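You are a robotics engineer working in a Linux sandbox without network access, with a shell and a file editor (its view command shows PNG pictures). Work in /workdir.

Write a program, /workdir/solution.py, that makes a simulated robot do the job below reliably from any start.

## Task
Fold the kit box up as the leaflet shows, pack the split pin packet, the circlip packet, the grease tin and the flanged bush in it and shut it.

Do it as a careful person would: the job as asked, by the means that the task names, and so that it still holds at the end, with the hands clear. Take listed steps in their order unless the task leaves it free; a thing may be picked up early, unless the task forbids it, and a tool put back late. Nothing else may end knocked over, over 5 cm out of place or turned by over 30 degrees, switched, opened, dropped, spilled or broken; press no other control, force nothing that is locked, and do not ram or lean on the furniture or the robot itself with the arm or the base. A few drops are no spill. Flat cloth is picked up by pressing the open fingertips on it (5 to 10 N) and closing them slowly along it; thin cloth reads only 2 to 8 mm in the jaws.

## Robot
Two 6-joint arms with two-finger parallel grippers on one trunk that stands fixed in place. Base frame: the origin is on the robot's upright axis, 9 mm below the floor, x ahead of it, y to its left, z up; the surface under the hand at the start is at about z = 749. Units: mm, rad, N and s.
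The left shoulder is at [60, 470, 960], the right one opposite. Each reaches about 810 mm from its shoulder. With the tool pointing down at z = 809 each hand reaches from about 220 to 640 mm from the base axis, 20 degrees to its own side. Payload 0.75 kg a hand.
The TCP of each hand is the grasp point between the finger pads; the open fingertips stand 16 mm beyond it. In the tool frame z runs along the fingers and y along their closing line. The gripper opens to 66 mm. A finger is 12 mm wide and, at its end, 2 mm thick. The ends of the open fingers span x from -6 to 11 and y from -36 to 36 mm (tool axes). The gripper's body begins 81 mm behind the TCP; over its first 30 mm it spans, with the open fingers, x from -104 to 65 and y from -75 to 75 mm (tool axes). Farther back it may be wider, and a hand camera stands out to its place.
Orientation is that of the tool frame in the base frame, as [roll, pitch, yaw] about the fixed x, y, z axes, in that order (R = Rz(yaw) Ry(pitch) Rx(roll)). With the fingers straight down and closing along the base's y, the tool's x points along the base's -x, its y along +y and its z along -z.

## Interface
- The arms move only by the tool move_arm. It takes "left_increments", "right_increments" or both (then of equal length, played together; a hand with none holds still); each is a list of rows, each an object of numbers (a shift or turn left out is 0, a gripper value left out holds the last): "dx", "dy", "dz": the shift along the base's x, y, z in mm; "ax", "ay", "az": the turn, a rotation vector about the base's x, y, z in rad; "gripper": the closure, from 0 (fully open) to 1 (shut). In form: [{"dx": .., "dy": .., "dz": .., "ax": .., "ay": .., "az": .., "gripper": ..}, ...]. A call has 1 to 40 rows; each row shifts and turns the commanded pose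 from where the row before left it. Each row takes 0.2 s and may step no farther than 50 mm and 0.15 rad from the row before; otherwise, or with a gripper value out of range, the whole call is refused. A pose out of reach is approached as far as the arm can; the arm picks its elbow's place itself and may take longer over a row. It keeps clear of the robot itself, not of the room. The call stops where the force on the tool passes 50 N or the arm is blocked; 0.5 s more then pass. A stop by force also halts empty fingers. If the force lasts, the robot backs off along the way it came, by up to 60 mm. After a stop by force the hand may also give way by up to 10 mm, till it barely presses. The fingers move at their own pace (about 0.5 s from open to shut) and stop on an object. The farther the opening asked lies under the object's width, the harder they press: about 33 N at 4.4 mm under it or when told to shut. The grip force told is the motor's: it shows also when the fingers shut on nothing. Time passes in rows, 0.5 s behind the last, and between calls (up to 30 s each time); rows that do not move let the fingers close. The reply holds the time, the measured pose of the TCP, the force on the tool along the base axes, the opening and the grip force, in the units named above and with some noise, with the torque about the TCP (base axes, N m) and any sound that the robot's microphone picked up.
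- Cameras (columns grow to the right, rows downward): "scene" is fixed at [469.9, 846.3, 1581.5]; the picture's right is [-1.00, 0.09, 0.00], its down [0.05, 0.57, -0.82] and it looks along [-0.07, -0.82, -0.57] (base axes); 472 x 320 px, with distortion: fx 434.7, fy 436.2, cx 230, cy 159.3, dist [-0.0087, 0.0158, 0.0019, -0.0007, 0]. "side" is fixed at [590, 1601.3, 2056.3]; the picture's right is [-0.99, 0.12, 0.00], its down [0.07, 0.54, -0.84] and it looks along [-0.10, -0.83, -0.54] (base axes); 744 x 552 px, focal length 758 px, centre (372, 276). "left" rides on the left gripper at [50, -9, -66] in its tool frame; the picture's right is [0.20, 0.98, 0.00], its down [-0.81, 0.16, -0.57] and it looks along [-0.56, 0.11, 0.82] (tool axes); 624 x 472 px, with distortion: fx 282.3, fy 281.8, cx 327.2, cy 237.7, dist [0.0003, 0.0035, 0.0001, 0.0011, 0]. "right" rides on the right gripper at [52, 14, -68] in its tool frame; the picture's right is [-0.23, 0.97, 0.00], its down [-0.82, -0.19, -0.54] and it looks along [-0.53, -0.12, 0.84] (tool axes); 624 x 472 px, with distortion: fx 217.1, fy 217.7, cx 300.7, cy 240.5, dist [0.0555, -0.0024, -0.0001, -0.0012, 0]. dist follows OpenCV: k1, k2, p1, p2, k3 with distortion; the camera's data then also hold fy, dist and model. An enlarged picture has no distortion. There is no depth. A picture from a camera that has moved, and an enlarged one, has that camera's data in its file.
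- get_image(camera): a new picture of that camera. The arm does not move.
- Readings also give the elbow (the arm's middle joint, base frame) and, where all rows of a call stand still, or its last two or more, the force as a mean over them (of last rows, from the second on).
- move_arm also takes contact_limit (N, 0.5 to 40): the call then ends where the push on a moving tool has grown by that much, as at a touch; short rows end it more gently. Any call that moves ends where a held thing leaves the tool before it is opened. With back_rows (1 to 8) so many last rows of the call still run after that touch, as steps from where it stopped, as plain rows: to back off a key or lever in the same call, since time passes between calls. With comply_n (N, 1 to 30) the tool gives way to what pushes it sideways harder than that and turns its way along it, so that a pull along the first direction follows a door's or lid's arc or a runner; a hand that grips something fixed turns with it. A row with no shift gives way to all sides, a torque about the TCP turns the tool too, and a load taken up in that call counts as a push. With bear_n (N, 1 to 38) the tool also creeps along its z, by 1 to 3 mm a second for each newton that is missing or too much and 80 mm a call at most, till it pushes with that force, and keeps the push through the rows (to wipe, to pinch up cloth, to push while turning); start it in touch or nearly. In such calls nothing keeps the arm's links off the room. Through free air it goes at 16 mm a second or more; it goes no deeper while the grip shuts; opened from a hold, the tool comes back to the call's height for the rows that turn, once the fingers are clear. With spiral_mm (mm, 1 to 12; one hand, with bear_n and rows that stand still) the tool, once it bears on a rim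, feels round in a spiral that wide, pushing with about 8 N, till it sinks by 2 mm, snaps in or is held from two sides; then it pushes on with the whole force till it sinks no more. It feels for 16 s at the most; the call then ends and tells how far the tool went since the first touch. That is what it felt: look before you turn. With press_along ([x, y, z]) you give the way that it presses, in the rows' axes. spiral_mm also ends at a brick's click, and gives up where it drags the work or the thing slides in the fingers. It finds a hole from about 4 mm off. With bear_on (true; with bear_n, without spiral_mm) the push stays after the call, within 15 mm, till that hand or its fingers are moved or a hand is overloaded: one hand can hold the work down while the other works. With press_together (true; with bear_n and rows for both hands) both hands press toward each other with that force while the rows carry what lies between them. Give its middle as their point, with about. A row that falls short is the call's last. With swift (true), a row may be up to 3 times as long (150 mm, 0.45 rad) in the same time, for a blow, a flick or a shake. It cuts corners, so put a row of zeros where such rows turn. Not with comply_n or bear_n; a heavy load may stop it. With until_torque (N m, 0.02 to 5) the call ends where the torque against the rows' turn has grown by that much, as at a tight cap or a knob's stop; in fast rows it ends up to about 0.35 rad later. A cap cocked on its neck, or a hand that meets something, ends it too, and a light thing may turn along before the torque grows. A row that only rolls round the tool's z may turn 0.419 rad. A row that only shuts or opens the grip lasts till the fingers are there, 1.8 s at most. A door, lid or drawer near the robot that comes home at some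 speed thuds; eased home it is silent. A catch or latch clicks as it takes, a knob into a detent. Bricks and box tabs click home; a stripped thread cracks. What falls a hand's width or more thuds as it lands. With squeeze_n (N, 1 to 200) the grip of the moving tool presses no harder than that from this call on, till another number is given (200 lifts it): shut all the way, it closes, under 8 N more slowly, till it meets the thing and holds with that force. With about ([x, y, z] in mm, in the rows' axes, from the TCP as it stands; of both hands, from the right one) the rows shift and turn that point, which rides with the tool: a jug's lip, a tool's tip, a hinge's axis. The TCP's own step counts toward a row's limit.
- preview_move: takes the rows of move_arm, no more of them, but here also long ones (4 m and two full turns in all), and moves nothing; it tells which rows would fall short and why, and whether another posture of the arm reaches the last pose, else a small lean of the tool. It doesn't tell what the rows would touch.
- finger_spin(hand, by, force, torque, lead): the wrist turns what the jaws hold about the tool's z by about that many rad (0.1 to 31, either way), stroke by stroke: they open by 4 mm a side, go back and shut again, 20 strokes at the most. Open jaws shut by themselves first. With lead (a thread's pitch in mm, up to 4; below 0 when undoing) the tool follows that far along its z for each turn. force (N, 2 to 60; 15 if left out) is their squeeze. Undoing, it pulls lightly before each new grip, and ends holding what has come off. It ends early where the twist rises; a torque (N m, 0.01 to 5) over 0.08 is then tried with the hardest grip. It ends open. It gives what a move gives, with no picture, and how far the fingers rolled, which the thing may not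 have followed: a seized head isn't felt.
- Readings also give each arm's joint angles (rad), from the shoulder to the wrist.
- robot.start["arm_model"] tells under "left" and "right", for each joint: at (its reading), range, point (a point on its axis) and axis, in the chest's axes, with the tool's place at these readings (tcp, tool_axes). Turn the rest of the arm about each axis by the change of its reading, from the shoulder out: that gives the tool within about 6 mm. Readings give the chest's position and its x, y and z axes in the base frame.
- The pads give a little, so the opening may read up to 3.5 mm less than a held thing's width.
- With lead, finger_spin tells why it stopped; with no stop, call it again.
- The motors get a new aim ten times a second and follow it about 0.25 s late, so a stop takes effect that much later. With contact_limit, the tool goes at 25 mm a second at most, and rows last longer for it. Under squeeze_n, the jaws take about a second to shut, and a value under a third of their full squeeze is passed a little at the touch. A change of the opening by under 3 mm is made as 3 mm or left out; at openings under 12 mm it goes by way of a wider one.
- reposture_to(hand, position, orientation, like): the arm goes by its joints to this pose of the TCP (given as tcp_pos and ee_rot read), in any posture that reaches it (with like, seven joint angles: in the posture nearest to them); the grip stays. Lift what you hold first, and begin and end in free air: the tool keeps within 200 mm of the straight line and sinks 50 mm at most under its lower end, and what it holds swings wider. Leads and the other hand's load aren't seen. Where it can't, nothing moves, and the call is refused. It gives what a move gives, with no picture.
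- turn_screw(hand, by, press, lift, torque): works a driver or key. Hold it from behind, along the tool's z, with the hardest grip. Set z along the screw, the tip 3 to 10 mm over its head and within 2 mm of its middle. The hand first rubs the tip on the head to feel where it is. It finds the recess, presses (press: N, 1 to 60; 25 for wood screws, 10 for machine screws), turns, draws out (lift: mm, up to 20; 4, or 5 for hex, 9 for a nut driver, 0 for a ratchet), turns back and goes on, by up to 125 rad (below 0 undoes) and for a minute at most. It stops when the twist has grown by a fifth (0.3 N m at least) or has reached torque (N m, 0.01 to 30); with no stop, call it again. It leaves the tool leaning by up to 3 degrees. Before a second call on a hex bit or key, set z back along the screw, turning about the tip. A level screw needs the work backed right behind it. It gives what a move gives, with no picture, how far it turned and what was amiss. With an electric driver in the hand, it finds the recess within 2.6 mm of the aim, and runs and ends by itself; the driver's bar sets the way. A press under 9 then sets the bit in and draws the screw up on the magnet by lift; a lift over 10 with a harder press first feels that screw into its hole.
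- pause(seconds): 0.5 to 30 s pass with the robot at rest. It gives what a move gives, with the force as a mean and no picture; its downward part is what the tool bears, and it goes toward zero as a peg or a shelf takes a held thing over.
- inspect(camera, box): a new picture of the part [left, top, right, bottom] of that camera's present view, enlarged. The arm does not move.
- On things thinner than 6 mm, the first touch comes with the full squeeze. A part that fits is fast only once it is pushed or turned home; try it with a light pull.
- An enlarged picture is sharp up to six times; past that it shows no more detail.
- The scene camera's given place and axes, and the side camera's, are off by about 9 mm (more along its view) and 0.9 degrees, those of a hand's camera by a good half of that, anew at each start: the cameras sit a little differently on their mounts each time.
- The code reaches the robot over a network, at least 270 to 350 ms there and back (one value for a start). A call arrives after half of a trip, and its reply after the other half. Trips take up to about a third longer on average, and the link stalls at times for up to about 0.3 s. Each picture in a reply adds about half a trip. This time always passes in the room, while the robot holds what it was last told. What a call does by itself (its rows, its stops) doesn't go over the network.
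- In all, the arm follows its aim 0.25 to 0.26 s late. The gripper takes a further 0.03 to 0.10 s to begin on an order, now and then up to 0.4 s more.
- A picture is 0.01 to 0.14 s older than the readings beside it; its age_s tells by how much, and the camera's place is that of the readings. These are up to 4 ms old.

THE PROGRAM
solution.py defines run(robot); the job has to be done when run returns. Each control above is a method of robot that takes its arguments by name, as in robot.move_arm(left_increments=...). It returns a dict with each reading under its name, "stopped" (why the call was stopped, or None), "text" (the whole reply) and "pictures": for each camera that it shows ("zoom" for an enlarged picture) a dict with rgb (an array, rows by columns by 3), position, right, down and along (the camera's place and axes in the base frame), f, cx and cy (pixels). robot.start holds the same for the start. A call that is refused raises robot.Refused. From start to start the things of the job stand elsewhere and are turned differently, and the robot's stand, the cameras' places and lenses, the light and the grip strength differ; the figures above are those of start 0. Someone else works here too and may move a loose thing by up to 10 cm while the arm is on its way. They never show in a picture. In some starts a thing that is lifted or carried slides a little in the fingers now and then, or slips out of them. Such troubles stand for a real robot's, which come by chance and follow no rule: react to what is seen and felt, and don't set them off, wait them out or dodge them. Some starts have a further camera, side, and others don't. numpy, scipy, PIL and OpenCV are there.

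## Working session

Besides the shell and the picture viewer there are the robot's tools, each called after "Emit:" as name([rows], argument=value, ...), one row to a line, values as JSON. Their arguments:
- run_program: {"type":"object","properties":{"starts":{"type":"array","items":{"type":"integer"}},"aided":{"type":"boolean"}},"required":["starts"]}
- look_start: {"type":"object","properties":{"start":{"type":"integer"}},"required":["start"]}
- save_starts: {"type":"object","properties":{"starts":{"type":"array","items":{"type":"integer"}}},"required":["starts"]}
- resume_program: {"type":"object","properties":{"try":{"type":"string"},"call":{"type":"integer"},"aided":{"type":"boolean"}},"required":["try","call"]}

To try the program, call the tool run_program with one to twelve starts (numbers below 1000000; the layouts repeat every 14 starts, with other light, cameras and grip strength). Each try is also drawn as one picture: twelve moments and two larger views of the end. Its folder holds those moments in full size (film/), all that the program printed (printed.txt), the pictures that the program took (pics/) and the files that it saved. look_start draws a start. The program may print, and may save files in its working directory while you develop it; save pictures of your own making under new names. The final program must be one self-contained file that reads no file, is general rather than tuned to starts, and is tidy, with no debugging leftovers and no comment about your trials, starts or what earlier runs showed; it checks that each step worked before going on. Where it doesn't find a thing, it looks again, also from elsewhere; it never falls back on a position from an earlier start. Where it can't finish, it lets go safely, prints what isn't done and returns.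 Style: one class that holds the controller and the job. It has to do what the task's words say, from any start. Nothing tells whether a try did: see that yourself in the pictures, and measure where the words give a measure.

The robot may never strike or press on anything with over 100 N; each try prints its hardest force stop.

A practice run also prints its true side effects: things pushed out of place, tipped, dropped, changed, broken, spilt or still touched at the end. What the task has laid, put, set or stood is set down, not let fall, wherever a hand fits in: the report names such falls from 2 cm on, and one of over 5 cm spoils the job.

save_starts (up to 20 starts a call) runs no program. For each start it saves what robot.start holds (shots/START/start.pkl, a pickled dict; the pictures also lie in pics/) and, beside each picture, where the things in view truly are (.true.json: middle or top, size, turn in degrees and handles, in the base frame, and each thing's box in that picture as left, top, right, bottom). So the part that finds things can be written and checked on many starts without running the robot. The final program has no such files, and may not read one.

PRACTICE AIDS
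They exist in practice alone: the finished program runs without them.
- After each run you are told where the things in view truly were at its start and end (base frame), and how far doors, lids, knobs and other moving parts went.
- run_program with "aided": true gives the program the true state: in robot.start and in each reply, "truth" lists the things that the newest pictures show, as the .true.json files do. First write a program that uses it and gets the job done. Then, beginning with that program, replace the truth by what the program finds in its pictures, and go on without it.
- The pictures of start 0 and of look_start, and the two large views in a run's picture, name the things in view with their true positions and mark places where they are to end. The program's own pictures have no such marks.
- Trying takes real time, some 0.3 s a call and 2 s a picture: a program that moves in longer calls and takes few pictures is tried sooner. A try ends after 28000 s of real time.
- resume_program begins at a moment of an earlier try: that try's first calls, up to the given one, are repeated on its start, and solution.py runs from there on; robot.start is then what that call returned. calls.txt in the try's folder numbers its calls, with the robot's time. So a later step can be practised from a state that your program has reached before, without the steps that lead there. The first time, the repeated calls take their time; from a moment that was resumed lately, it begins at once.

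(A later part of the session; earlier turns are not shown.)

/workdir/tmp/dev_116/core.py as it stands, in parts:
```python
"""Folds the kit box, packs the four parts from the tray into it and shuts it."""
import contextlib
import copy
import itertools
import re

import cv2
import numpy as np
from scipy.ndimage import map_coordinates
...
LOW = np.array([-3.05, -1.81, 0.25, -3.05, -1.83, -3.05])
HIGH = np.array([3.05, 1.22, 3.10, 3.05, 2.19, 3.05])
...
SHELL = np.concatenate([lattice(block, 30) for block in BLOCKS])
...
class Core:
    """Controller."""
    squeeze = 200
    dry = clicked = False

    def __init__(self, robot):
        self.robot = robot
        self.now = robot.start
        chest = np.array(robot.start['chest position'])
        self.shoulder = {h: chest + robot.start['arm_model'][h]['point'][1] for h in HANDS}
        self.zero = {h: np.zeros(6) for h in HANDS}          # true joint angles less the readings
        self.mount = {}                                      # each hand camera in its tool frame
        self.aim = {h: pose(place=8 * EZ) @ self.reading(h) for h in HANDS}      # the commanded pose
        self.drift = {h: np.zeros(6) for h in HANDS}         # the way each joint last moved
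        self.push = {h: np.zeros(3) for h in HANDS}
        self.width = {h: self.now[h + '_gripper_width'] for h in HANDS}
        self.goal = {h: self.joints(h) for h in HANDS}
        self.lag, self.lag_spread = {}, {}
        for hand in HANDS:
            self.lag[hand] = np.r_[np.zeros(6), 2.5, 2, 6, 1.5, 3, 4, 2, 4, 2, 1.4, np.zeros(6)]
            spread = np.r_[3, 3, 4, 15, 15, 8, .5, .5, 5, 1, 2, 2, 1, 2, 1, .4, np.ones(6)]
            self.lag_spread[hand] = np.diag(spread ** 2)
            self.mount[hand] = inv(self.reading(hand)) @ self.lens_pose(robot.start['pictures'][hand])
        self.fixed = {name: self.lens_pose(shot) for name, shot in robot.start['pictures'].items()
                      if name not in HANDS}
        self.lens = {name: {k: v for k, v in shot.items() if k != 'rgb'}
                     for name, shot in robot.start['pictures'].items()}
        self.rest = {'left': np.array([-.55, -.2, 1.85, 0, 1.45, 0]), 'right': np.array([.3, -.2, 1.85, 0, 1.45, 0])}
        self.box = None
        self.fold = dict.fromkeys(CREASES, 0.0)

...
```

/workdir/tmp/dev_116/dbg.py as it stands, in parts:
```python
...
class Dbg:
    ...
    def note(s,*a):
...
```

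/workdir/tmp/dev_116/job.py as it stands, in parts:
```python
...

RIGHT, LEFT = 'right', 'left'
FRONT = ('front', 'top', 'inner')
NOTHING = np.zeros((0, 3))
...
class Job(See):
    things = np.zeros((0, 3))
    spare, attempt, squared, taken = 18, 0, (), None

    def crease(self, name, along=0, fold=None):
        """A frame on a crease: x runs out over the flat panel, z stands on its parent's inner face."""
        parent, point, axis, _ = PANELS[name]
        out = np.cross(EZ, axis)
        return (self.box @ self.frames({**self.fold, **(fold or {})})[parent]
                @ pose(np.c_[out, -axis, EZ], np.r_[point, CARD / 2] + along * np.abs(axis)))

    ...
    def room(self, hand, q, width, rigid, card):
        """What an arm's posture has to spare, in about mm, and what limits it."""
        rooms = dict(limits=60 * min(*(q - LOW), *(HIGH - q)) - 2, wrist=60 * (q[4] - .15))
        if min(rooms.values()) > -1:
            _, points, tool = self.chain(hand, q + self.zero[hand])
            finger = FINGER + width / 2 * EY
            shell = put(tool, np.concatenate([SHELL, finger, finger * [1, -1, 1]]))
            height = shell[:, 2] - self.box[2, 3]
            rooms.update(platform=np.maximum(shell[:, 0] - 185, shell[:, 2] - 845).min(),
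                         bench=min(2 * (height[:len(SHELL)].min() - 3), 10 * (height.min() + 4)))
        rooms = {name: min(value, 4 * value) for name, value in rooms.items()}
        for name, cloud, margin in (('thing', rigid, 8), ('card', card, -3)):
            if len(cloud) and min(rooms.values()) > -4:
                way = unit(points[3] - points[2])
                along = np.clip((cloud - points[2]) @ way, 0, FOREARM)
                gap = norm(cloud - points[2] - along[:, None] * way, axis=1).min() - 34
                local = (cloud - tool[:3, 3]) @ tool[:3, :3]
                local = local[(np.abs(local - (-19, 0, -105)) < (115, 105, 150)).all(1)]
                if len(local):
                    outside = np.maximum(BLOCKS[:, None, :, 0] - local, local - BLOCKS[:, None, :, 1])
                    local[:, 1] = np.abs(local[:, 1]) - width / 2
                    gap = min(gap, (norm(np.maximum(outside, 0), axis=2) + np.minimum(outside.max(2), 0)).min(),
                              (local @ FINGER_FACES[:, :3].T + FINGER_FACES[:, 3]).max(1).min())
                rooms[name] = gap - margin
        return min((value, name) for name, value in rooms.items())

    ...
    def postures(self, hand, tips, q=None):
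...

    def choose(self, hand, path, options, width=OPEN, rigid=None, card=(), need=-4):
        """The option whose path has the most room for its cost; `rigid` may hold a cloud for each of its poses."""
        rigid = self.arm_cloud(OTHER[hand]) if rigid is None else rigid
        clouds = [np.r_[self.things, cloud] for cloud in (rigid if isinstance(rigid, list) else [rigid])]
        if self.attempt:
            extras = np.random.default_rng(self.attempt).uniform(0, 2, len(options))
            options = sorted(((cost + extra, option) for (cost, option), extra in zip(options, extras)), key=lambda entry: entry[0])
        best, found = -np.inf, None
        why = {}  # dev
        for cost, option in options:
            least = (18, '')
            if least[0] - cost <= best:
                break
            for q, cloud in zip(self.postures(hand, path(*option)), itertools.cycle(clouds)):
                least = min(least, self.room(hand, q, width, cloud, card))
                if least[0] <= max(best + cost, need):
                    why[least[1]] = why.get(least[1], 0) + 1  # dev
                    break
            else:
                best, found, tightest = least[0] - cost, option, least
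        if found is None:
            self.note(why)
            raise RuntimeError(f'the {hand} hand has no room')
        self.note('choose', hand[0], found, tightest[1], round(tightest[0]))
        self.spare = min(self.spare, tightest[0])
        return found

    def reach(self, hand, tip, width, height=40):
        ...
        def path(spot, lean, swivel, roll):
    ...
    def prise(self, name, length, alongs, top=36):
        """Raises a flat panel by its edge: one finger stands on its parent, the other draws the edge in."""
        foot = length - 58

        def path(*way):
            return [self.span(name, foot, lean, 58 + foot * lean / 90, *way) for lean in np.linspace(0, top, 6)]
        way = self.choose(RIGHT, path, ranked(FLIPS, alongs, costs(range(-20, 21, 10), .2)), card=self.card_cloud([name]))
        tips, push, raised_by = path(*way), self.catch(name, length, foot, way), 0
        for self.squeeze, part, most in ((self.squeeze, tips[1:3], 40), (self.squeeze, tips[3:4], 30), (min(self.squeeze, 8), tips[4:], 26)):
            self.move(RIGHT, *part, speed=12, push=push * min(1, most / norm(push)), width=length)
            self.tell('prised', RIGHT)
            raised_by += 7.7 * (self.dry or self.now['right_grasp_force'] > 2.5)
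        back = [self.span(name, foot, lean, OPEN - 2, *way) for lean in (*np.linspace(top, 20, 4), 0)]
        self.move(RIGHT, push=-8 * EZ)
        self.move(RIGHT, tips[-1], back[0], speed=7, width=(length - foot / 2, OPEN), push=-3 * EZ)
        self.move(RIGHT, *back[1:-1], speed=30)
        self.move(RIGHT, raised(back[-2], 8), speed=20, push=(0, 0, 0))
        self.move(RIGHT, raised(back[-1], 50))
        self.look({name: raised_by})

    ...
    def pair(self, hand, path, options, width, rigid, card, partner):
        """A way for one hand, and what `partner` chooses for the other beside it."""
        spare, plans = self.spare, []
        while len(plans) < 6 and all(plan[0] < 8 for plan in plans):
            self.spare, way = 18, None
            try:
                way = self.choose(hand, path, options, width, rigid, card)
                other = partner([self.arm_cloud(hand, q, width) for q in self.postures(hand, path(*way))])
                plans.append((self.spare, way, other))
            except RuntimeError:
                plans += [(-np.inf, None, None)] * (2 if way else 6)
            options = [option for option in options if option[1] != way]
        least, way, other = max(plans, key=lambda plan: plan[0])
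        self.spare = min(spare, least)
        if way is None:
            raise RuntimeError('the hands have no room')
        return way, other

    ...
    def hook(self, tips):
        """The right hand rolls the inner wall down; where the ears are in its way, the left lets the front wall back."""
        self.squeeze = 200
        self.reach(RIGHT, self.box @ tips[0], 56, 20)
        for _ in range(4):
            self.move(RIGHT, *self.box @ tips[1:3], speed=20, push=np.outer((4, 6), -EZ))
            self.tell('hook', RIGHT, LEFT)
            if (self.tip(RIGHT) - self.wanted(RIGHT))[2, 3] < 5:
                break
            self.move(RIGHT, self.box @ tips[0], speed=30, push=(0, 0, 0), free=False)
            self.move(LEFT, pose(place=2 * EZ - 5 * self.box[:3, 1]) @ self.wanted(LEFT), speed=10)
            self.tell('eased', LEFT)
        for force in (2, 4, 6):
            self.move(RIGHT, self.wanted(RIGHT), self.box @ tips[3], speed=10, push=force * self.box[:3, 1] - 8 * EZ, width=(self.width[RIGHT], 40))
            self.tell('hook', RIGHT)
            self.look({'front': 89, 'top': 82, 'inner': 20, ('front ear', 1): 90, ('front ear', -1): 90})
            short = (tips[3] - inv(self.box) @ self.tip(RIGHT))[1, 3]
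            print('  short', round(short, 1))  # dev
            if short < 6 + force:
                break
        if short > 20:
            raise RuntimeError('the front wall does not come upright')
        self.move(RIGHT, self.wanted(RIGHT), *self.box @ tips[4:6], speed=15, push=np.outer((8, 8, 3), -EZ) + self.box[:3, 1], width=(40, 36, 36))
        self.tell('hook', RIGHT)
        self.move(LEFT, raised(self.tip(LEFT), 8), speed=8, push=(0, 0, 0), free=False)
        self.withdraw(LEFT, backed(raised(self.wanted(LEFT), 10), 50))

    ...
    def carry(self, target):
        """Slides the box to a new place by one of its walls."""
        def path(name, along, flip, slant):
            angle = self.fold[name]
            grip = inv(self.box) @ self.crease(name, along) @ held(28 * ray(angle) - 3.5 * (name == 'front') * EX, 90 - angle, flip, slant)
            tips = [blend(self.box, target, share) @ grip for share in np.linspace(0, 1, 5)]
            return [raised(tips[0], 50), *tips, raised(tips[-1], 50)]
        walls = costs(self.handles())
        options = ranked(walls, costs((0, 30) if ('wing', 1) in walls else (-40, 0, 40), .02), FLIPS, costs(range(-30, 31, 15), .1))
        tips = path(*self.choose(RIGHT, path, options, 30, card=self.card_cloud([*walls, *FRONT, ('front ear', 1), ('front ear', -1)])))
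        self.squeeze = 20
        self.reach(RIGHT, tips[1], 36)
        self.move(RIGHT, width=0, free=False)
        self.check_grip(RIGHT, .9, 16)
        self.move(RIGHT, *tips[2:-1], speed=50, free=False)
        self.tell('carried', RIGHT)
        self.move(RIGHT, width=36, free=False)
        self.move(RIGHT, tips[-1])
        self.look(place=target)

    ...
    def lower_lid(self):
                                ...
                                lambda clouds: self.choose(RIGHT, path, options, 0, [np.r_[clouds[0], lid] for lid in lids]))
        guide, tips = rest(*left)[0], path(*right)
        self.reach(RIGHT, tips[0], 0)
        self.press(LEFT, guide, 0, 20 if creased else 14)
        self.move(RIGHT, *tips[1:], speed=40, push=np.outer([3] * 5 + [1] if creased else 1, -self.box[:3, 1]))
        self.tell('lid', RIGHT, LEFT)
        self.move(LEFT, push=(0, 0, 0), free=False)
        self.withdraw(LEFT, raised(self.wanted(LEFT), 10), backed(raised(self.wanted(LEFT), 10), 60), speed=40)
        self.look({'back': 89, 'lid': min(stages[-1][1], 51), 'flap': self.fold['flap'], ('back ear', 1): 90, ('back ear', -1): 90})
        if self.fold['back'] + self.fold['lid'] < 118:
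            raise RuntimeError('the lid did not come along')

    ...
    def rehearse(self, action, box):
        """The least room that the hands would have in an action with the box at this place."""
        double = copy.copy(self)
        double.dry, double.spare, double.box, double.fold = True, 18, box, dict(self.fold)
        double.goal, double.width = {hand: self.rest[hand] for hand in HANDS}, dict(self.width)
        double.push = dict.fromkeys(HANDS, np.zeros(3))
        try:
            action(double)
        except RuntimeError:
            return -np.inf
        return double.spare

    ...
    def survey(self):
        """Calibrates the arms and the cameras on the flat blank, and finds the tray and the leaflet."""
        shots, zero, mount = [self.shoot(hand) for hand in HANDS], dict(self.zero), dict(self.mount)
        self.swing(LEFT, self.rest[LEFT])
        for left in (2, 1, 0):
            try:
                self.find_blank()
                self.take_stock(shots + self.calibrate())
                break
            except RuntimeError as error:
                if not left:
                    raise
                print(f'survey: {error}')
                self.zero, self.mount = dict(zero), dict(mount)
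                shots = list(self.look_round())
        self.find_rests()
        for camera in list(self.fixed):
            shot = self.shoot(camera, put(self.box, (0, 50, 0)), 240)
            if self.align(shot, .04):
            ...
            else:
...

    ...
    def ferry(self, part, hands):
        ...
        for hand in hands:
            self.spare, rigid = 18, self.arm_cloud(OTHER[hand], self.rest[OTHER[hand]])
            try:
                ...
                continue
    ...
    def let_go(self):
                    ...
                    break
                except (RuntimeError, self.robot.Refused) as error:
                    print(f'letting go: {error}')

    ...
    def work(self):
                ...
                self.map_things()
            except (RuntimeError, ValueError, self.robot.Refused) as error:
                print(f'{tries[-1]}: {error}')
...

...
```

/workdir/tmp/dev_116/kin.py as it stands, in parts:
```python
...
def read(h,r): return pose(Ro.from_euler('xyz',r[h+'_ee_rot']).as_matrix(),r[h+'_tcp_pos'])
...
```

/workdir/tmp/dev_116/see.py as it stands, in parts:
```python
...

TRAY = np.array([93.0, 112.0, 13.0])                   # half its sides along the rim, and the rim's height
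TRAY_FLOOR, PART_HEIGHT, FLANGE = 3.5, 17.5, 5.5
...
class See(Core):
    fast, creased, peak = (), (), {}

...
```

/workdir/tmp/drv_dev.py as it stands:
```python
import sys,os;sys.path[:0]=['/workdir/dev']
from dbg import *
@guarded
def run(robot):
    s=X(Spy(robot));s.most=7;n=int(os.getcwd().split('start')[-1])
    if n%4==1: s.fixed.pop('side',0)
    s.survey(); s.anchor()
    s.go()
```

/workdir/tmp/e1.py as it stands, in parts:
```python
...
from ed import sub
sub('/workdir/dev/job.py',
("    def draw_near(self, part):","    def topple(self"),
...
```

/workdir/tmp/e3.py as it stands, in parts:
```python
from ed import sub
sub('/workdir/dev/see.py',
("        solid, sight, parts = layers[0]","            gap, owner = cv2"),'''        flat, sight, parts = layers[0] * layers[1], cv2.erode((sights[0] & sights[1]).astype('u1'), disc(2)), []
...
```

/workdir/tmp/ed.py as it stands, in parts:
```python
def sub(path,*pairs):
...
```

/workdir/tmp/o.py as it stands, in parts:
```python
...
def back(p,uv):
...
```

```bash
cd /workdir; grep -n -B10 -A12 "has no hold" runs/116_start300/full.txt | cut -c1-250; echo; grep -n -A100 "STEP 9" runs/116_start303/full.txt | cut -c1-170 | head -110
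```

```text
187-   choose l (5, 0) limits 17
188-   scan 0.67 [(array([419.,  20.]), array([48., 50.]), True, 'tray'), (array([464.,  61.]), array([40., 42.]), True, 'tray'), (array([476., -59.]), array([47., 55.]), False, 'tray'), (array([548.,  19.]), array([43., 71.]), False, 'tray')]
189-   choose l (210, 0, 0, -10) limits 15
190-   {'limits': 1254, 'card': 3, 'platform': 3}
191-   choose r (180, 0, 0, 25)  18
192-   choose r ((0, 0), 135.0, 0, 20)  18
193-   part [423.2  22.4] [46.9 49.8]
194-   choose r (180, 0, 0, 25)  18
195-   choose r ((0, 0), 135.0, 0, 20)  18
196-[523] grip: box[ 0 -1 0] y1 t0 | r [-256.4 -44.8 14.2] e[-5.4 0.6 5.7] F[-1 0 5] w0 g11
197:pack part 1 of 4: the right hand has no hold
198-[531] look 0.63: box[0 0 0] y1 t0
199-   choose r (0, 0)  18
200-[544] review: box[ 0 -1 0] y1 t0 Rbe=85
201-STEP 13 pack part 1 of 4 t=1238 call 544
202-   choose l (10, 60)  18
203-   scan 0.71 [(array([426., -10.]), array([49., 49.]), True, 'tray'), (array([464.,  59.]), array([39., 41.]), True, 'tray'), (array([477., -60.]), array([47., 56.]), False, 'tray'), (array([550.,  18.]), array([43., 70.]), False, 'tray')]
204-   choose l (240, 0, 0, -20) limits 17
205-   {'limits': 1226, 'card': 13, 'platform': 21}
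206-   choose r (270, 0, 5, -15) limits 17
207-   choose r ((0, 0), -15.0, 5, -15)  18
208-   part [426.5  -9.2] [47.4 47.4]
209-   choose r (270, 0, 5, -15) limits 17

84:STEP 9 lock the front wall t=650 call 285
85-  short -0.0
86-   choose r (1, 55, 10, 0) platform 10
87-   choose l (-85, 40, 0, -20, 0) limits 7
88-   choose r ((20, 25), 0, -90, 0) card 18
89-   choose l (-85, 45, 10, -20, 0) thing 8
90-   choose r ((20, 25), 0, -90, 0) card 18
91-   choose l (-85, 35, 20, -20, 0) thing 8
92-   choose r ((20, 25), 0, -90, 0) card 18
93-   choose l (-85, 40, 10, -20, 0) thing 6
94-   choose r ((20, 25), 0, -90, 0) card 18
95-   choose l (-85, 40, 10, -30, 0) limits 7
96-   choose r ((20, 25), 0, -90, 0) card 18
97-   choose l (-85, 45, 0, -20, 0) thing 6
98-   choose r ((20, 25), 0, -90, 0) card 18
99-[298] look 0.60: box[1 1 0] y-0 t0
100-[302] front: box[0 0 0] y-0 t0 front=28 top=49 | l [-84.3 -94.6 64.2] e[0.7 2. 2.2] F[-1 -2 -5] w66 g2 | r [22.3 25.4 3. ] e[2.3 0.7 0. ] F[ 1 9 31] w65 g0
101-[303] front: box[0 0 0] y-0 t0 Lfe=100 Ls=81 Rfe=104 Rs=82 front=92 inner=13 top=51 | l [-84.5 -36.1 88.1] e[ 0.5 -1.2 5.2] F[ -1 -32 22] w66 g1 | r [22.2 25.9 2.7] e
102-[304] front: box[0 0 0] y-0 t0 Rfe=98 inner=7 top=55 | l [-84.3 -37.7 88. ] e[ 0.3 -0.6 -0.1] F[0 3 9] w64 g0 | r [22.3 25.4 2.9] e[ 2.3 0.7 -0.1] F[ 1 10 36] w65 g0
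103-[310] look 0.63 BAD Lfe 88/100 BAD inner 0/7 BAD Rfe 87/99: box[ 0 -1 0] y-0 t0
104-[310] front: box[ 0 -1 0] y-0 t0 | l [-83.6 -38.4 88. ] e[ 0.5 -0.6 -0.1] F[1 4 8] w64 g0
105-   choose r (1, 55, 10, 0) thing 7
106-[315] hook: box[ 0 -1 0] y-0 t0 Lfe=97 Ls=83 Rfe=96 inner=53 top=48 | r [ 57.4 -64.3 47.1] e[ 2.4 -4. 0.5] F[ 1 -2 11] w56 g0 | l [-83.8 -40.8 84.5] e[ 0.3 -3. -3.6] 
107-[316] hook: box[ 0 -1 0] y-0 t0 Rs=85 top=55 | r [ 57.5 -53.4 44.3] e[ 2.5 -3. -0.1] F[-2 -5 5] w41 g0
108-[320] look 0.59 BAD Rfe 85/95 BAD top 81/56 BAD inner 24/50 BAD front 97/91: box[0 0 0] y0 t0 inner=50
109-  short 2.2
110-  slip stop 13
111-[322] hook: box[0 0 0] y0 t0 Lfe=92 Ls=86 Rfe=92 inner=100 top=39 | r [ 56.7 -55.3 12.9] e[ 1.7 0.9 -1.6] F[ 1 -1 7] w40 g18
112-[325] hook: box[ 1 -1 5] y-1 t4 Lfe=90 Rfe=90 Rs=86 front=90 inner=126 top=19 | r [ 56.2 -63. 12.8] e[ 1.2 3.5 -1.7] F[3 2 2] w37 g28
113-[326] hook: box[ 1 -5 17] y-1 t14 | r [ 55.7 -66.7 14.1] e[ 0.7 -2.2 0.6] F[ 4 -1 7] w36 g27
114-[327] low: box[ 1 -5 0] y-1 t0 front=84 inner=94 top=35 | r [ 56.7 -64.8 9. ] e[ 1.7 -3.3 0. ] F[ 1 -3 4] w44 g4
115-[328] low: box[ 1 -4 0] y-1 t0 inner=114 top=15 | r [ 56.8 -65.2 9.1] e[ 1.8 -3.7 0.1] F[ 0 -3 10] w41 g29
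116-[329] high: box[ 1 -4 7] y-1 t5 front=82 top=8 | r [ 56.6 -61.8 14.7] e[ 1.6 0.7 -1.8] F[2 1 1] w41 g29
117-[330] hook: box[ 0 -6 0] y-1 t0 | r [ 55.9 -62.8 12.4] e[ 0.9 1.7 -1.1] F[-2 -1 -1] w41 g29
118-[331] low: box[-1 13 0] y1 t0 Lfe=86 Rfe=87 front=64 inner=72 top=22 | r [ 56.6 -61.8 8.4] e[ 1.6 -0.3 -0.6] F[ 3 1 12] w48 g0
119-[332] low: box[-2 14 0] y1 t0 front=70 inner=75 | r [ 56.1 -60.3 7.8] e[ 1.1 1.2 -1.2] F[-1 -1 6] w37 g30
120-[333] high: box[-1 17 6] y0 t2 Lfe=84 Rfe=85 front=49 top=24 | r [ 56. -61.3 14.3] e[ 1. 1.2 -2.2] F[3 0 0] w37 g30
121-[334] hook: box[-1 16 5] y1 t2 front=52 inner=78 top=26 | r [ 56.8 -63.4 12.3] e[ 1.8 1.1 -1.2] F[-3 -1 -2] w37 g30
122-[335] low: box[-1 16 0] y1 t0 front=55 inner=72 | r [ 56.4 -66.7 9. ] e[ 1.4 -5.2 -0. ] F[-1 -3 5] w45 g2
123-[336] low: box[ 0 14 0] y0 t0 Lfe=88 Rfe=88 Rs=81 front=82 inner=36 top=12 | r [ 55.9 -61.3 11.3] e[0.9 0.2 2.3] F[ 3 1 16] w14 g30
124-[337] high: box[-4 13 3] y1 t1 Rfe=85 Rs=75 front=77 inner=27 top=2 | r [ 56.3 -59.9 15.1] e[ 1.3 2.6 -1.4] F[4 1 6] w8 g30
125-[338] hook: box[-4 12 3] y1 t2 Rfe=87 front=83 inner=25 | r [ 56.1 -58.8 16. ] e[1.1 5.7 2.5] F[ 3 3 10] w7 g30
126-lock the front wall: the right hand has no hold
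127-[348] look 0.52 BAD inner 24/45 BAD top 39/12 BAD Lfe 99/83: box[0 1 0] y-0 t0 Lfe=83 Rfe=80 front=52 inner=45 top=12
128-   choose r (0, 0)  18
129-[362] review BAD inner 17/45 BAD top 36/12: box[0 0 0] y-0 t0
130:STEP 9 lock the front wall t=826 call 362
131-  short 0.0
132-   choose r (1, 55, 10, 0) thing 12
133-   choose l (-85, 40, 10, -20, 0) thing 6
134-   choose r ((-20, 10), 25, 90, 180) card 15
135-   choose l (-85, 45, 0, -20, 0) thing 6
136-   choose r ((20, 10), 15, 90, 0) card 14
137-   choose l (-85, 45, 10, -20, 0) thing 7
138-   choose r ((-20, 10), 25, 90, 180) card 15
139-   choose l (-85, 40, 20, -30, 0) card 7
140-   choose r ((-20, 10), 25, 90, 180) card 15
141-   choose l (-85, 45, 10, -30, 0) limits 8
142-   choose r ((-20, 10), 25, 90, 180) card 15
143-   choose l (-85, 55, 0, -30, 0) card 8
144-   choose r ((-20, 10), 25, 90, 180) card 15
145-[371] look 0.61 BAD top 37/12 BAD inner 18/45: box[0 0 0] y-0 t0
146-[378] front: box[0 0 0] y-0 t0 Lfe=86 Ls=83 Rfe=82 front=67 inner=54 top=18 | l [-84.6 -64.4 90.3] e[ 0.4 -0.5 -1.2] F[ 1 -6 2] w66 g1 | r [-18.4 12.2 5.2] e[1.6 1.9 
147-[379] front: box[0 0 0] y-0 t0 Lfe=123 Ls=82 Rfe=107 Rs=77 front=94 inner=57 top=23 | l [-84.6 -35.6 87.7] e[0.4 0.4 2.9] F[ 0 -10 11] w65 g0 | r [-18.5 12.3 5. ] e[ 
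148-[380] front: box[0 0 0] y-0 t0 Lfe=94 Rfe=104 front=91 inner=61 | l [-84.1 -37.8 87.1] e[ 0.5 -1.2 -0.6] F[ 0 2 10] w64 g0 | r [-18.5 12.2 5.1] e[ 1.5 2. -0. ] F[ 2 4
149-[386] look 0.52 BAD inner 27/66 BAD top 66/25 BAD Rfe 84/103: box[ 1 -1 0] y-0 t0 Rs=79 inner=66
150-[386] front: box[ 1 -1 0] y-0 t0 | l [-81.6 -39.8 86.9] e[ 0.9 -1.8 -0.8] F[-1 2 7] w65 g0
151-   choose r (1, 70, 0, 0) thing 15
152-[390] hook: box[ 1 -1 0] y-0 t0 inner=69 top=26 | r [ 72.1 -61.2 50.9] e[ 2.1 -1. 4.3] F[ 6 -1 21] w57 g2 | l [-81.3 -39.8 85.7] e[ 1.2 -1.8 -2. ] F[1 5 6] w64 g0
153-[391] hook: box[ 1 -1 0] y-0 t0 Lfe=97 Rs=83 inner=78 top=23 | r [ 72.2 -53. 48.3] e[ 2.2 -2.6 3.9] F[ 2 -3 10] w39 g1
154-[395] look 0.57 BAD Rfe 88/104 BAD inner 19/78 BAD top 83/24: box[2 0 0] y-0 t0
155-  short 2.1
156-[396] hook: box[2 0 0] y1 t0 Lfe=92 Ls=85 Rfe=92 Rs=85 inner=105 top=39 | r [ 68.2 -57.2 23.9] e[-1.8 -1. 9.4] F[ 8 0 29] w36 g0
157-[399] hook: box[2 0 0] y1 t0 Lfe=90 Ls=87 Rfe=90 Rs=87 inner=123 top=56 | r [ 69.3 -69.3 16.1] e[-0.7 -2.8 1.6] F[ 4 -1 8] w12 g28
158-[400] hook: box[2 0 0] y1 t0 inner=121 top=58 | r [ 69.1 -67.7 15.4] e[-0.9 -3.2 1.9] F[ 3 -3 3] w8 g19
159-[404] look 0.59 BAD Rfe 80/90 BAD inner 114/121 BAD top 69/58 BAD Rs 81/88: box[0 0 0] y0 t0
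160-   choose l ((-70, -63.5, 54), 55, -30, 90) thing 8
161-[408] ridge: box[-1 0 0] y0 t0 | l [-61.4 -52.1 52.9] e[-0.1 -0.9 0.2] F[-2 -6 16] w0 g0 | r [ 66.9 -67.9 15.2] e[-0.8 -2.6 1.7] F[ 1 -2 3] w8 g19
162-[410] ridge: box[-1 0 0] y0 t0 inner=119 top=60 | l [-61.6 -52.1 53. ] e[-0.3 -0.9 0.3] F[-1 3 24] w0 g0 | r [ 66.8 -67.9 15.2] e[-0.9 -2.6 1.7] F[ 3 -2 8] w8 g19
163-[412] ridge: box[-1 0 0] y0 t0 | l [-61.8 -52. 52.9] e[-0.5 -0.7 0.2] F[ 0 1 31] w0 g0 | r [ 66.6 -67.7 14.9] e[-1.1 -2.5 1.4] F[ 2 -1 18] w8 g19
164-[416] ridge: box[-1 0 0] y0 t0 inner=106 top=70 | l [-61.8 -51.7 52.4] e[-0.4 -0.4 -0.3] F[ 0 -2 24] w0 g0 | r [ 70.1 -65.6 9.1] e[ 2.4 -0.4 -4.4] F[ 1 1 -2] w14 g0
165-[419] low: box[0 2 0] y1 t0 inner=110 top=60 | r [ 71.9 -63. 8.3] e[ 1.9 -1.5 -0.7] F[-1 -1 2] w22 g2
166-[420] low: box[1 3 0] y1 t0 inner=119 | r [ 72.3 -65.8 8.7] e[ 2.3 -4.3 -0.3] F[ 0 -2 11] w12 g29
167-[421] high: box[ 0 7 15] y0 t7 inner=120 | r [ 70.4 -61.5 16.2] e[ 0.4 1. -0.3] F[2 1 0] w8 g30
168-[422] hook: box[0 4 5] y0 t1 | r [ 70.8 -63.8 13.1] e[ 0.8 0.7 -0.4] F[-2 -1 -2] w8 g30
169-[426] look 0.43 BAD inner 111/120 BAD top 32/59 BAD Rs 81/88 BAD Lfe 102/90: box[-1 -1 4] y-0 t1
170-   choose l ((-70, -63.5, 54), 55, -30, 90) thing 7
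171-[431] ridge: box[-1 -1 3] y-0 t1 inner=119 | l [-61.6 -50.8 53.5] e[-0.4 0.6 0.8] F[ -1 -10 17] w0 g0 | r [ 68.8 -69.8 12.9] e[ 0.8 1. -0.6] F[-2 -1 -4] w9 g8
172-[433] ridge: box[0 0 2] y-0 t1 inner=117 top=63 | l [-61.2 -50.5 53.3] e[-0.1 0.9 0.6] F[ 0 -1 26] w0 g0 | r [ 69.1 -69. 12. ] e[ 1. 1.8 -1.5] F[-4 1 -7] w9 g8
173-[435] ridge: box[0 0 2] y-0 t1 inner=114 top=66 | l [-61. -50.5 52.8] e[0.2 0.9 0.1] F[ 1 3 31] w0 g0 | r [ 69.5 -68.8 11.4] e[ 1.5 2. -2.1] F[-3 -1 -6] w9 g8
174-  SOUND 438 heard: click, click
175-[439] ridge: box[-1 -1 2] y1 t1 Ls=89 Rs=89 inner=95 top=84 | l [-59.5 -51.7 50.6] e[ 1.6 -0.3 -2.2] F[ 1 7 23] w0 g0 | r [ 72.3 -68.6 11.8] e[ 4.2 2.2 -1.7] F[ 0 1 -
176-[447] look 0.55: box[ 0 -1 0] y0 t0 front=89
177-STEP 10 fold the right wing t=1001 call 447
178-   choose r (1, 14, 0)  18
179-[452] down: box[ 0 -1 0] y0 t0 | r [110.2 200.1 1.3] e[ 1.4 -0.9 -0.6] F[ 4 -4 18] w66 g0
180-[454] caught: box[1 0 0] y0 t0 | r [108.7 199.9 1.1] e[-0.1 -1.1 -0.7] F[ 0 -1 25] w59 g9
181-[455] raised: box[1 0 0] y0 t0 Rw=6 | r [108.6 199.8 3.3] e[-0.2 -1.2 -0.8] F[ 9 -1 24] w59 g8
182-[456] prised: box[ 0 -1 0] y0 t0 Rw=24 | r [106.9 200. 9.5] e[ 0.3 -1. -0.9] F[13 -3 30] w58 g8
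183-[457] prised: box[ 0 -1 0] y0 t0 Rw=34 | r [105. 200.1 12.8] e[ 0.2 -0.9 -0.8] F[15 -4 31] w56 g8
184-[458] prised: box[ 0 -1 0] y0 t0 Rw=55 | r [ 99.8 200.2 18.3] e[-0.7 -0.8 -0.9] F[15 -2 33] w52 g7
185-[466] look 0.52: box[0 0 0] y0 t0 Rw=27
186-   choose r (-1, 14, 0, 10) limits 14
187-[473] pinched: box[ 4 -1 1] y1 t0 Rw=78 | r [103.2 202.6 28.7] e[ 1.9 1.6 -0.3] F[ 3 -1 0] w2 g30
188-[474] bent: box[-2 -1 1] y0 t0 Rw=137 | r [ 75.5 200.5 20. ] e[-0.8 -0.5 -0.1] F[ 3 -2 1] w2 g30
189-[480] look 0.56: box[ 1 -1 0] y0 t0 Rw=78
190-   choose r (1, 14, 0)  18
191-[486] stood: box[ 1 -1 0] y0 t0 | r [ 82.1 199.9 13.8] e[ 0.1 -1.1 -1.2] F[ 1 1 19] w64 g0
192-[488] flat: box[ 1 -1 0] y0 t0 Rw=172 | r [ 62.7 199.7 4.9] e[ 1.7 -1.3 0.8] F[ 0 0 19] w20 g1
193-[494] look 0.54 BAD Rw 108/100: box[0 0 0] y0 t0 Rw=100
```

```bash
cd /workdir; ls tmp/*.png pics | head -40
```

```text
tmp/all_scene.png
tmp/all_side.png
tmp/m.png
tmp/m2.png

pics:
```

View /workdir/start0/pics/000_side.png

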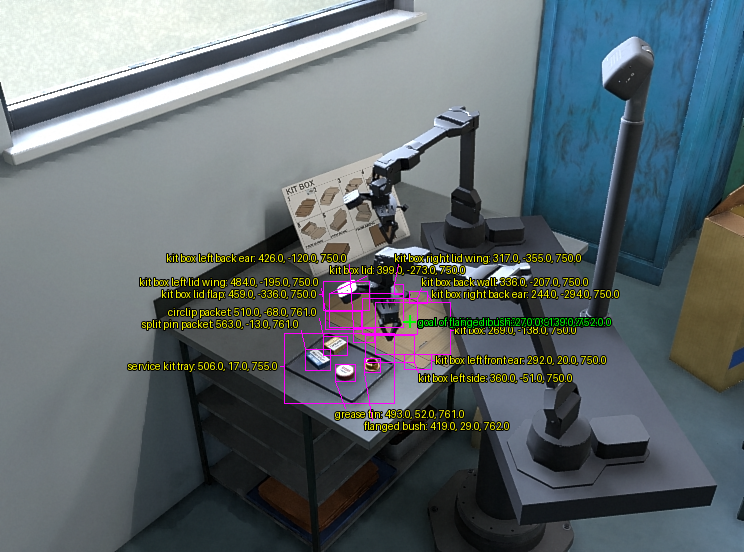

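```bash
cd /workdir; cat tmp/ed.py; grep -n "room(" dev/*.py tmp/dry.py tmp/drv_dev.py | cut -c1-170; sed -n 60,133p dev/dbg.py | cut -c1-200 | grep -n -E "room|choose|tightest"; cat tmp/dry.py | cut -c1-220
```

```text
def sub(path,*pairs):
    t=open(path).read()
    for a,b in zip(pairs[::2],pairs[1::2]):
        if isinstance(a,tuple):
            i=t.index(a[0]);j=t.index(a[1],i+1);t=t[:i]+b+t[j:]
        else:
            assert t.count(a)==1,(t.count(a),a);t=t.replace(a,b)
    open(path,'w').write(t)
dev/job.py:75:    def room(self, hand, q, width, rigid, card):
dev/job.py:133:                least = min(least, self.room(hand, q, width, cloud, card))
dev/job.py:160:            least = min(12, *(self.room(hand, q, OPEN, rigid, ())[0] for q in across))
dev/job.py:388:        if self.pressing(holder) and self.room(holder, self.goal[holder], stance, (), sweep)[0] > 0:
dev/job.py:991:                if not options or self.room(hand, q, OPEN, self.things, ())[0] > 30:
from map import *
LAY=pickle.load(open('/workdir/tmp/layouts.pkl','rb'))
f=lambda P:'(%d,%d,%d)'%(*P[:2,3],round(deg(heading(P))))
def setup(i):
    l=LAY[i];s=fresh(0,0,0,{});s.box,s.tray,s.leaflet=l['box'],l['tray'],l['leaflet']
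    yaw=np.angle(sum(np.exp(1j*heading(x)) for x in(s.box,s.tray,s.leaflet)))
    s.edge=pose(rz(yaw),put(s.box,(0,-178,0)));s.map_things();s.packed={}
    s.parts=sorted([dict(hue=.2,frame=pose(rz(rad(w+90)),(*c[:2],s.box[2,3]+3.5)),sides=np.sort(z[:2]),round=k>1,where='tray') for k,(c,w,z) in enumerate(l['parts'])],key=lambda p:(not p['round'],norm(p['frame'][:2,3])))
FROM=int(os.environ.get('FROM',0));TO=int(os.environ.get('TO',99))
def job(i):
    s=setup(i);t=time.time();o=f'{i} {f(s.box)}:';steps=s.steps()
    if FROM: s.fold.update({6:F2,7:{**F2,'top':38,'inner':2},8:F3,11:{**F3,('wing',1):102,('wing',-1):102,'back':38,'lid':6,'flap':45},15:{**F3,('wing',1):102,('wing',-1):102,'back':float(os.environ.get('BACK',38)),'lid'
    for k,st in list(enumerate(steps))[FROM:TO]:
        target=s.best_place(steps[k:]);tag=''.join(w[0] for w in st[0].replace('fold the ','').replace(' the','').split())
        try:
            if s.apart(target,s.box)>=12:
                o+=' ->%s%s'%(f(target),'[%d]'%(len(s.tried)-1))+('!%d'%c if (c:=max(s.crowding(np.array([blend(s.box,target,a) for a in(.25,.5,.75,1)]),0)))>0 else '');s.relocate(steps[k:])
            s.spare=18;st[1](s);o+=' %s%d'%(tag[:3].rstrip('1234'),s.spare)
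            if tag[0]=='p':
                h,a,b,w,_,k=s.ferry(s.parts[0],HANDS);o+=h[0];p=s.parts.pop(0);s.packed[k]=dict(p,frame=pose(place=(*put(inv(s.box),b[:3,3])[:2],3)));s.map_things()
        except RuntimeError as e: o+=f' {tag} FAIL {e}';break
    return o+' %ds'%(time.time()-t)
if __name__=='__main__':
    with Pool(2) as p:
        for o in p.imap(job,[int(a) for a in sys.argv[1:]] or range(14)): print(o,flush=True)
```

```bash
cd /workdir/tmp; cat > t1.py <<'EOF'
from ed import sub
import re
J,S,C='/workdir/dev/job.py','/workdir/dev/see.py','/workdir/dev/core.py'
sub(J,
'''in about mm, and what limits it."""
        rooms = dict(limits=60 * min(*(q - LOW), *(HIGH - q)) - 2, wrist=60 * (q[4] - .15))
        if min(rooms.values()) > -1:''',
'''in about mm: to its limits, the platform, the bench, things and card."""
        rooms = [60 * min(*(q - LOW), *(HIGH - q)) - 2, 60 * (q[4] - .15)]
        if min(rooms) > -1:''',
'''            rooms.update(platform=np.maximum(shell[:, 0] - 185, shell[:, 2] - 845).min(),
                         bench=min(2 * (height[:len(SHELL)].min() - 3), 10 * (height.min() + 4)))
        rooms = {name: min(value, 4 * value) for name, value in rooms.items()}
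        for name, cloud, margin in (('thing', rigid, 8), ('card', card, -3)):
            if len(cloud) and min(rooms.values()) > -4:''',
'''            rooms += [np.maximum(shell[:, 0] - 185, shell[:, 2] - 845).min(),
                      2 * (height[:len(SHELL)].min() - 3), 10 * (height.min() + 4)]
        least = min(min(rooms), 4 * min(rooms))
        for cloud, margin in ((rigid, 8), (card, -3)):
            if len(cloud) and least > -4:''',
'''                rooms[name] = gap - margin
        return min((value, name) for name, value in rooms.items())''',
'''                least = min(least, gap - margin)
        return least''',
('''        why = {}  # dev''','''        return found
'''),
'''        for cost, option in options:
            least = AMPLE
            if least - cost <= best:
                break
            for q, cloud in zip(self.postures(hand, path(*option)), itertools.cycle(clouds)):
                least = min(least, self.room(hand, q, width, cloud, card))
                if least <= max(best + cost, need):
                    break
            else:
                best, found, tightest = least - cost, option, least
        if found is None:
            raise RuntimeError(f'the {hand} hand has no room')
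        self.note('choose', hand[0], found, round(tightest))
        self.spare = min(self.spare, tightest)
''',
'rigid, ())[0] for q in across','rigid, ()) for q in across',
'sweep)[0] > 0','sweep) > 0',
'self.things, ())[0] > 30','self.things, ()) > 30',
'spare, attempt, squared, taken = 18, 0, (), None',
'''spare = AMPLE                           # the least room that the planned moves leave
    attempt = 0                             # how often the present step has been begun before
    squared = ()                            # the sides that have been set upright
    taken = None                            # the part last grasped''',
'things = np.zeros((0, 3))','things = NOTHING                        # points on the tray and the leaflet',
'self.spare, way = 18, None','self.spare, way = AMPLE, None',
'True, 18, box,','True, AMPLE, box,',
'self.spare, rigid = 18,','self.spare, rigid = AMPLE,',
('''RIGHT, LEFT = 'right', 'left'
''','''

def ray'''),
'''# The job.
RIGHT, LEFT = 'right', 'left'
FRONT = ('front', 'top', 'inner')
NOTHING = np.zeros((0, 3))
AMPLE = 18                                             # more room than this counts for no more
HOOK = 44                                              # the opening with which the hook's way is planned
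FRONT_EARS = {('front ear', 1): 90, ('front ear', -1): 90}
BACK_EARS = {('back ear', 1): 90, ('back ear', -1): 90}
PINCHED = {'front': 90, 'top': 68, 'inner': 111, **FRONT_EARS}
LOCKED = {'front': 90, 'top': 86, 'inner': 94, ('side', 1): 89, ('side', -1): 89, **FRONT_EARS}
# Ways to catch a flat edge, for pads that grip better or worse: lean, squeeze, share of the push, pull.
KNACKS = (-2.3, 10, 1.08, 4), (-2.1, 8, 1.35, 7), (-2.8, 14, 1.35, 7), (-1.9, 6, 1.2, 5)
SLOTS = (0, 32), (0, -23), (-54, 5), (54, 5)           # places in the box: two round parts, two packets
INSIDE = 'box', 'heap'
''',
'''        for self.squeeze, part, most in ((self.squeeze, tips[1:3], 40), (self.squeeze, tips[3:4], 30), (min(self.squeeze, 8), tips[4:], 26)):
''',
'''        for part, squeeze, most in ((tips[1:3], 14, 40), (tips[3:4], 14, 30), (tips[4:], 8, 26)):
            self.squeeze = min(self.squeeze, squeeze)
''',
"'inner': 20, ('front ear', 1): 90, ('front ear', -1): 90})","'inner': 20, **FRONT_EARS})",
"self.fold['flap'], ('back ear', 1): 90, ('back ear', -1): 90})","self.fold['flap'], **BACK_EARS})",
"[*walls, *FRONT, ('front ear', 1), ('front ear', -1)]","[*walls, *FRONT, *FRONT_EARS]",
'''            except RuntimeError as error:
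                if not left:''','''            except self.faults as error:
                if not left:''',
'''                except (RuntimeError, self.robot.Refused) as error:
                    print(f'letting''','''                except self.faults as error:
                    print(f'letting''',
'except (RuntimeError, ValueError, self.robot.Refused) as error:','except self.faults as error:',
'except (RuntimeError, self.robot.Refused) as error:','except self.faults as error:',
)
sub(C,
'''    squeeze = 200
    dry = clicked = False''',
'''    squeeze = 200                           # the limit of the grip, in N
    dry = False                             # a rehearsal, in which the robot does not move
    clicked = False                         # the tabs were heard to click home''',
'''        self.now = robot.start
''','''        self.now = robot.start
        self.faults = RuntimeError, ValueError, cv2.error, robot.Refused
''',
'''"""Folds the kit box, packs the four parts from the tray into it and shuts it."""''',
'''"""Folds the kit box, packs the four parts from the tray into it and shuts it.

The arms and the cameras are first calibrated on the flat blank. From then on a model of the card is
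fitted to new pictures after each move, and a step is begun anew till that model shows it done. Each
step is rehearsed first, and the box is slid to where the hands have room for it.

Lengths are in mm and forces in N; joint angles are in rad, folds and the hands' leans in degrees.
"""''')
sub(S,'''    fast, creased, peak = (), (), {}''',
'''    fast = ()                               # the creases that no longer move
    creased = ()                            # the panels that have been folded up once
    peak = {}                               # the angle at which each of them was left''',
'''TRAY = np.array(''','''# The other things on the bench, and the shapes that the card springs into.
TRAY = np.array(''')
DOC={C:dict(
 reading='The tool frame as the motors tell it.',
 joints="The joint readings, refined by the tool's pose, which is told more finely.",
 move='Moves the fingertips through these poses; `free` is false where something may hold them back.',
 settle='Corrects the aim till the fingertips rest where they were sent.',
 folded='Where points of the flat blank lie once their panels are folded.'),
S:dict(
 find_tray="The tray's pose by its rim, within reach of a place.",
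 glance='Pictures of the box from the cameras that have it in view.'),
J:dict(
 arm_cloud='Points on a hand and its forearm.',
 card_cloud='Points on the panels that stand off the bench.',
 ease="Lessens a hand's push so that its reading stays well under the force stop.",
 shift='Drags the flat blank to a new place under the open fingertips.',
 let_back='Holds a bent panel while its crease sets, and follows it as it springs back.',
 clear='Takes a hand off the card and to its rest.',
 fold_ear='The left hand holds the blank down while the right turns an ear in.',
 fold_front='Raises the front wall, rolls its inner wall over the ears and locks it.',
 lock='Pinches and presses the doubled wall till its tabs click into the floor.',
 fold_wing="Creases one of the lid's wings so far that it will pass inside the walls.",
 raise_back="Creases the lid's flap, and by the flap draws the lid and the back wall up.",
 shortfall='How far each place misses the wishes, each a kind of margin, a point of the box and its least value.',
 crowding='How far, at each place, the card would come too near the things round it.',
 apart='How far places of the box lie from another, its turn included.',
 look_round='Pictures of the bench from both hands at several bearings.',
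 take_stock="Finds the leaflet and the tray, and takes the bench to end at the blank's front edge.",
 flanged='Tells the bush, which is small and brassy, from the tin.',
 pack='Takes the next part to the box, and sees that it lies there.')}
for p,d in DOC.items():
    t=open(p).read()
    for n,s in d.items():
        t,k=re.subn(r'(\n    def %s\(.*\):\n)(?!        """)'%n,lambda m:m[1]+'        """'+s+'"""\n',t);assert k==1,n
    open(p,'w').write(t)
EOF
python t1.py && python build.py final.py && awk 'length>120{print FILENAME":"FNR": "length}' ../dev/core.py ../dev/see.py ../dev/job.py | wc -l
```

```text
2280 lines; longest 158 ; prints 5
100
```

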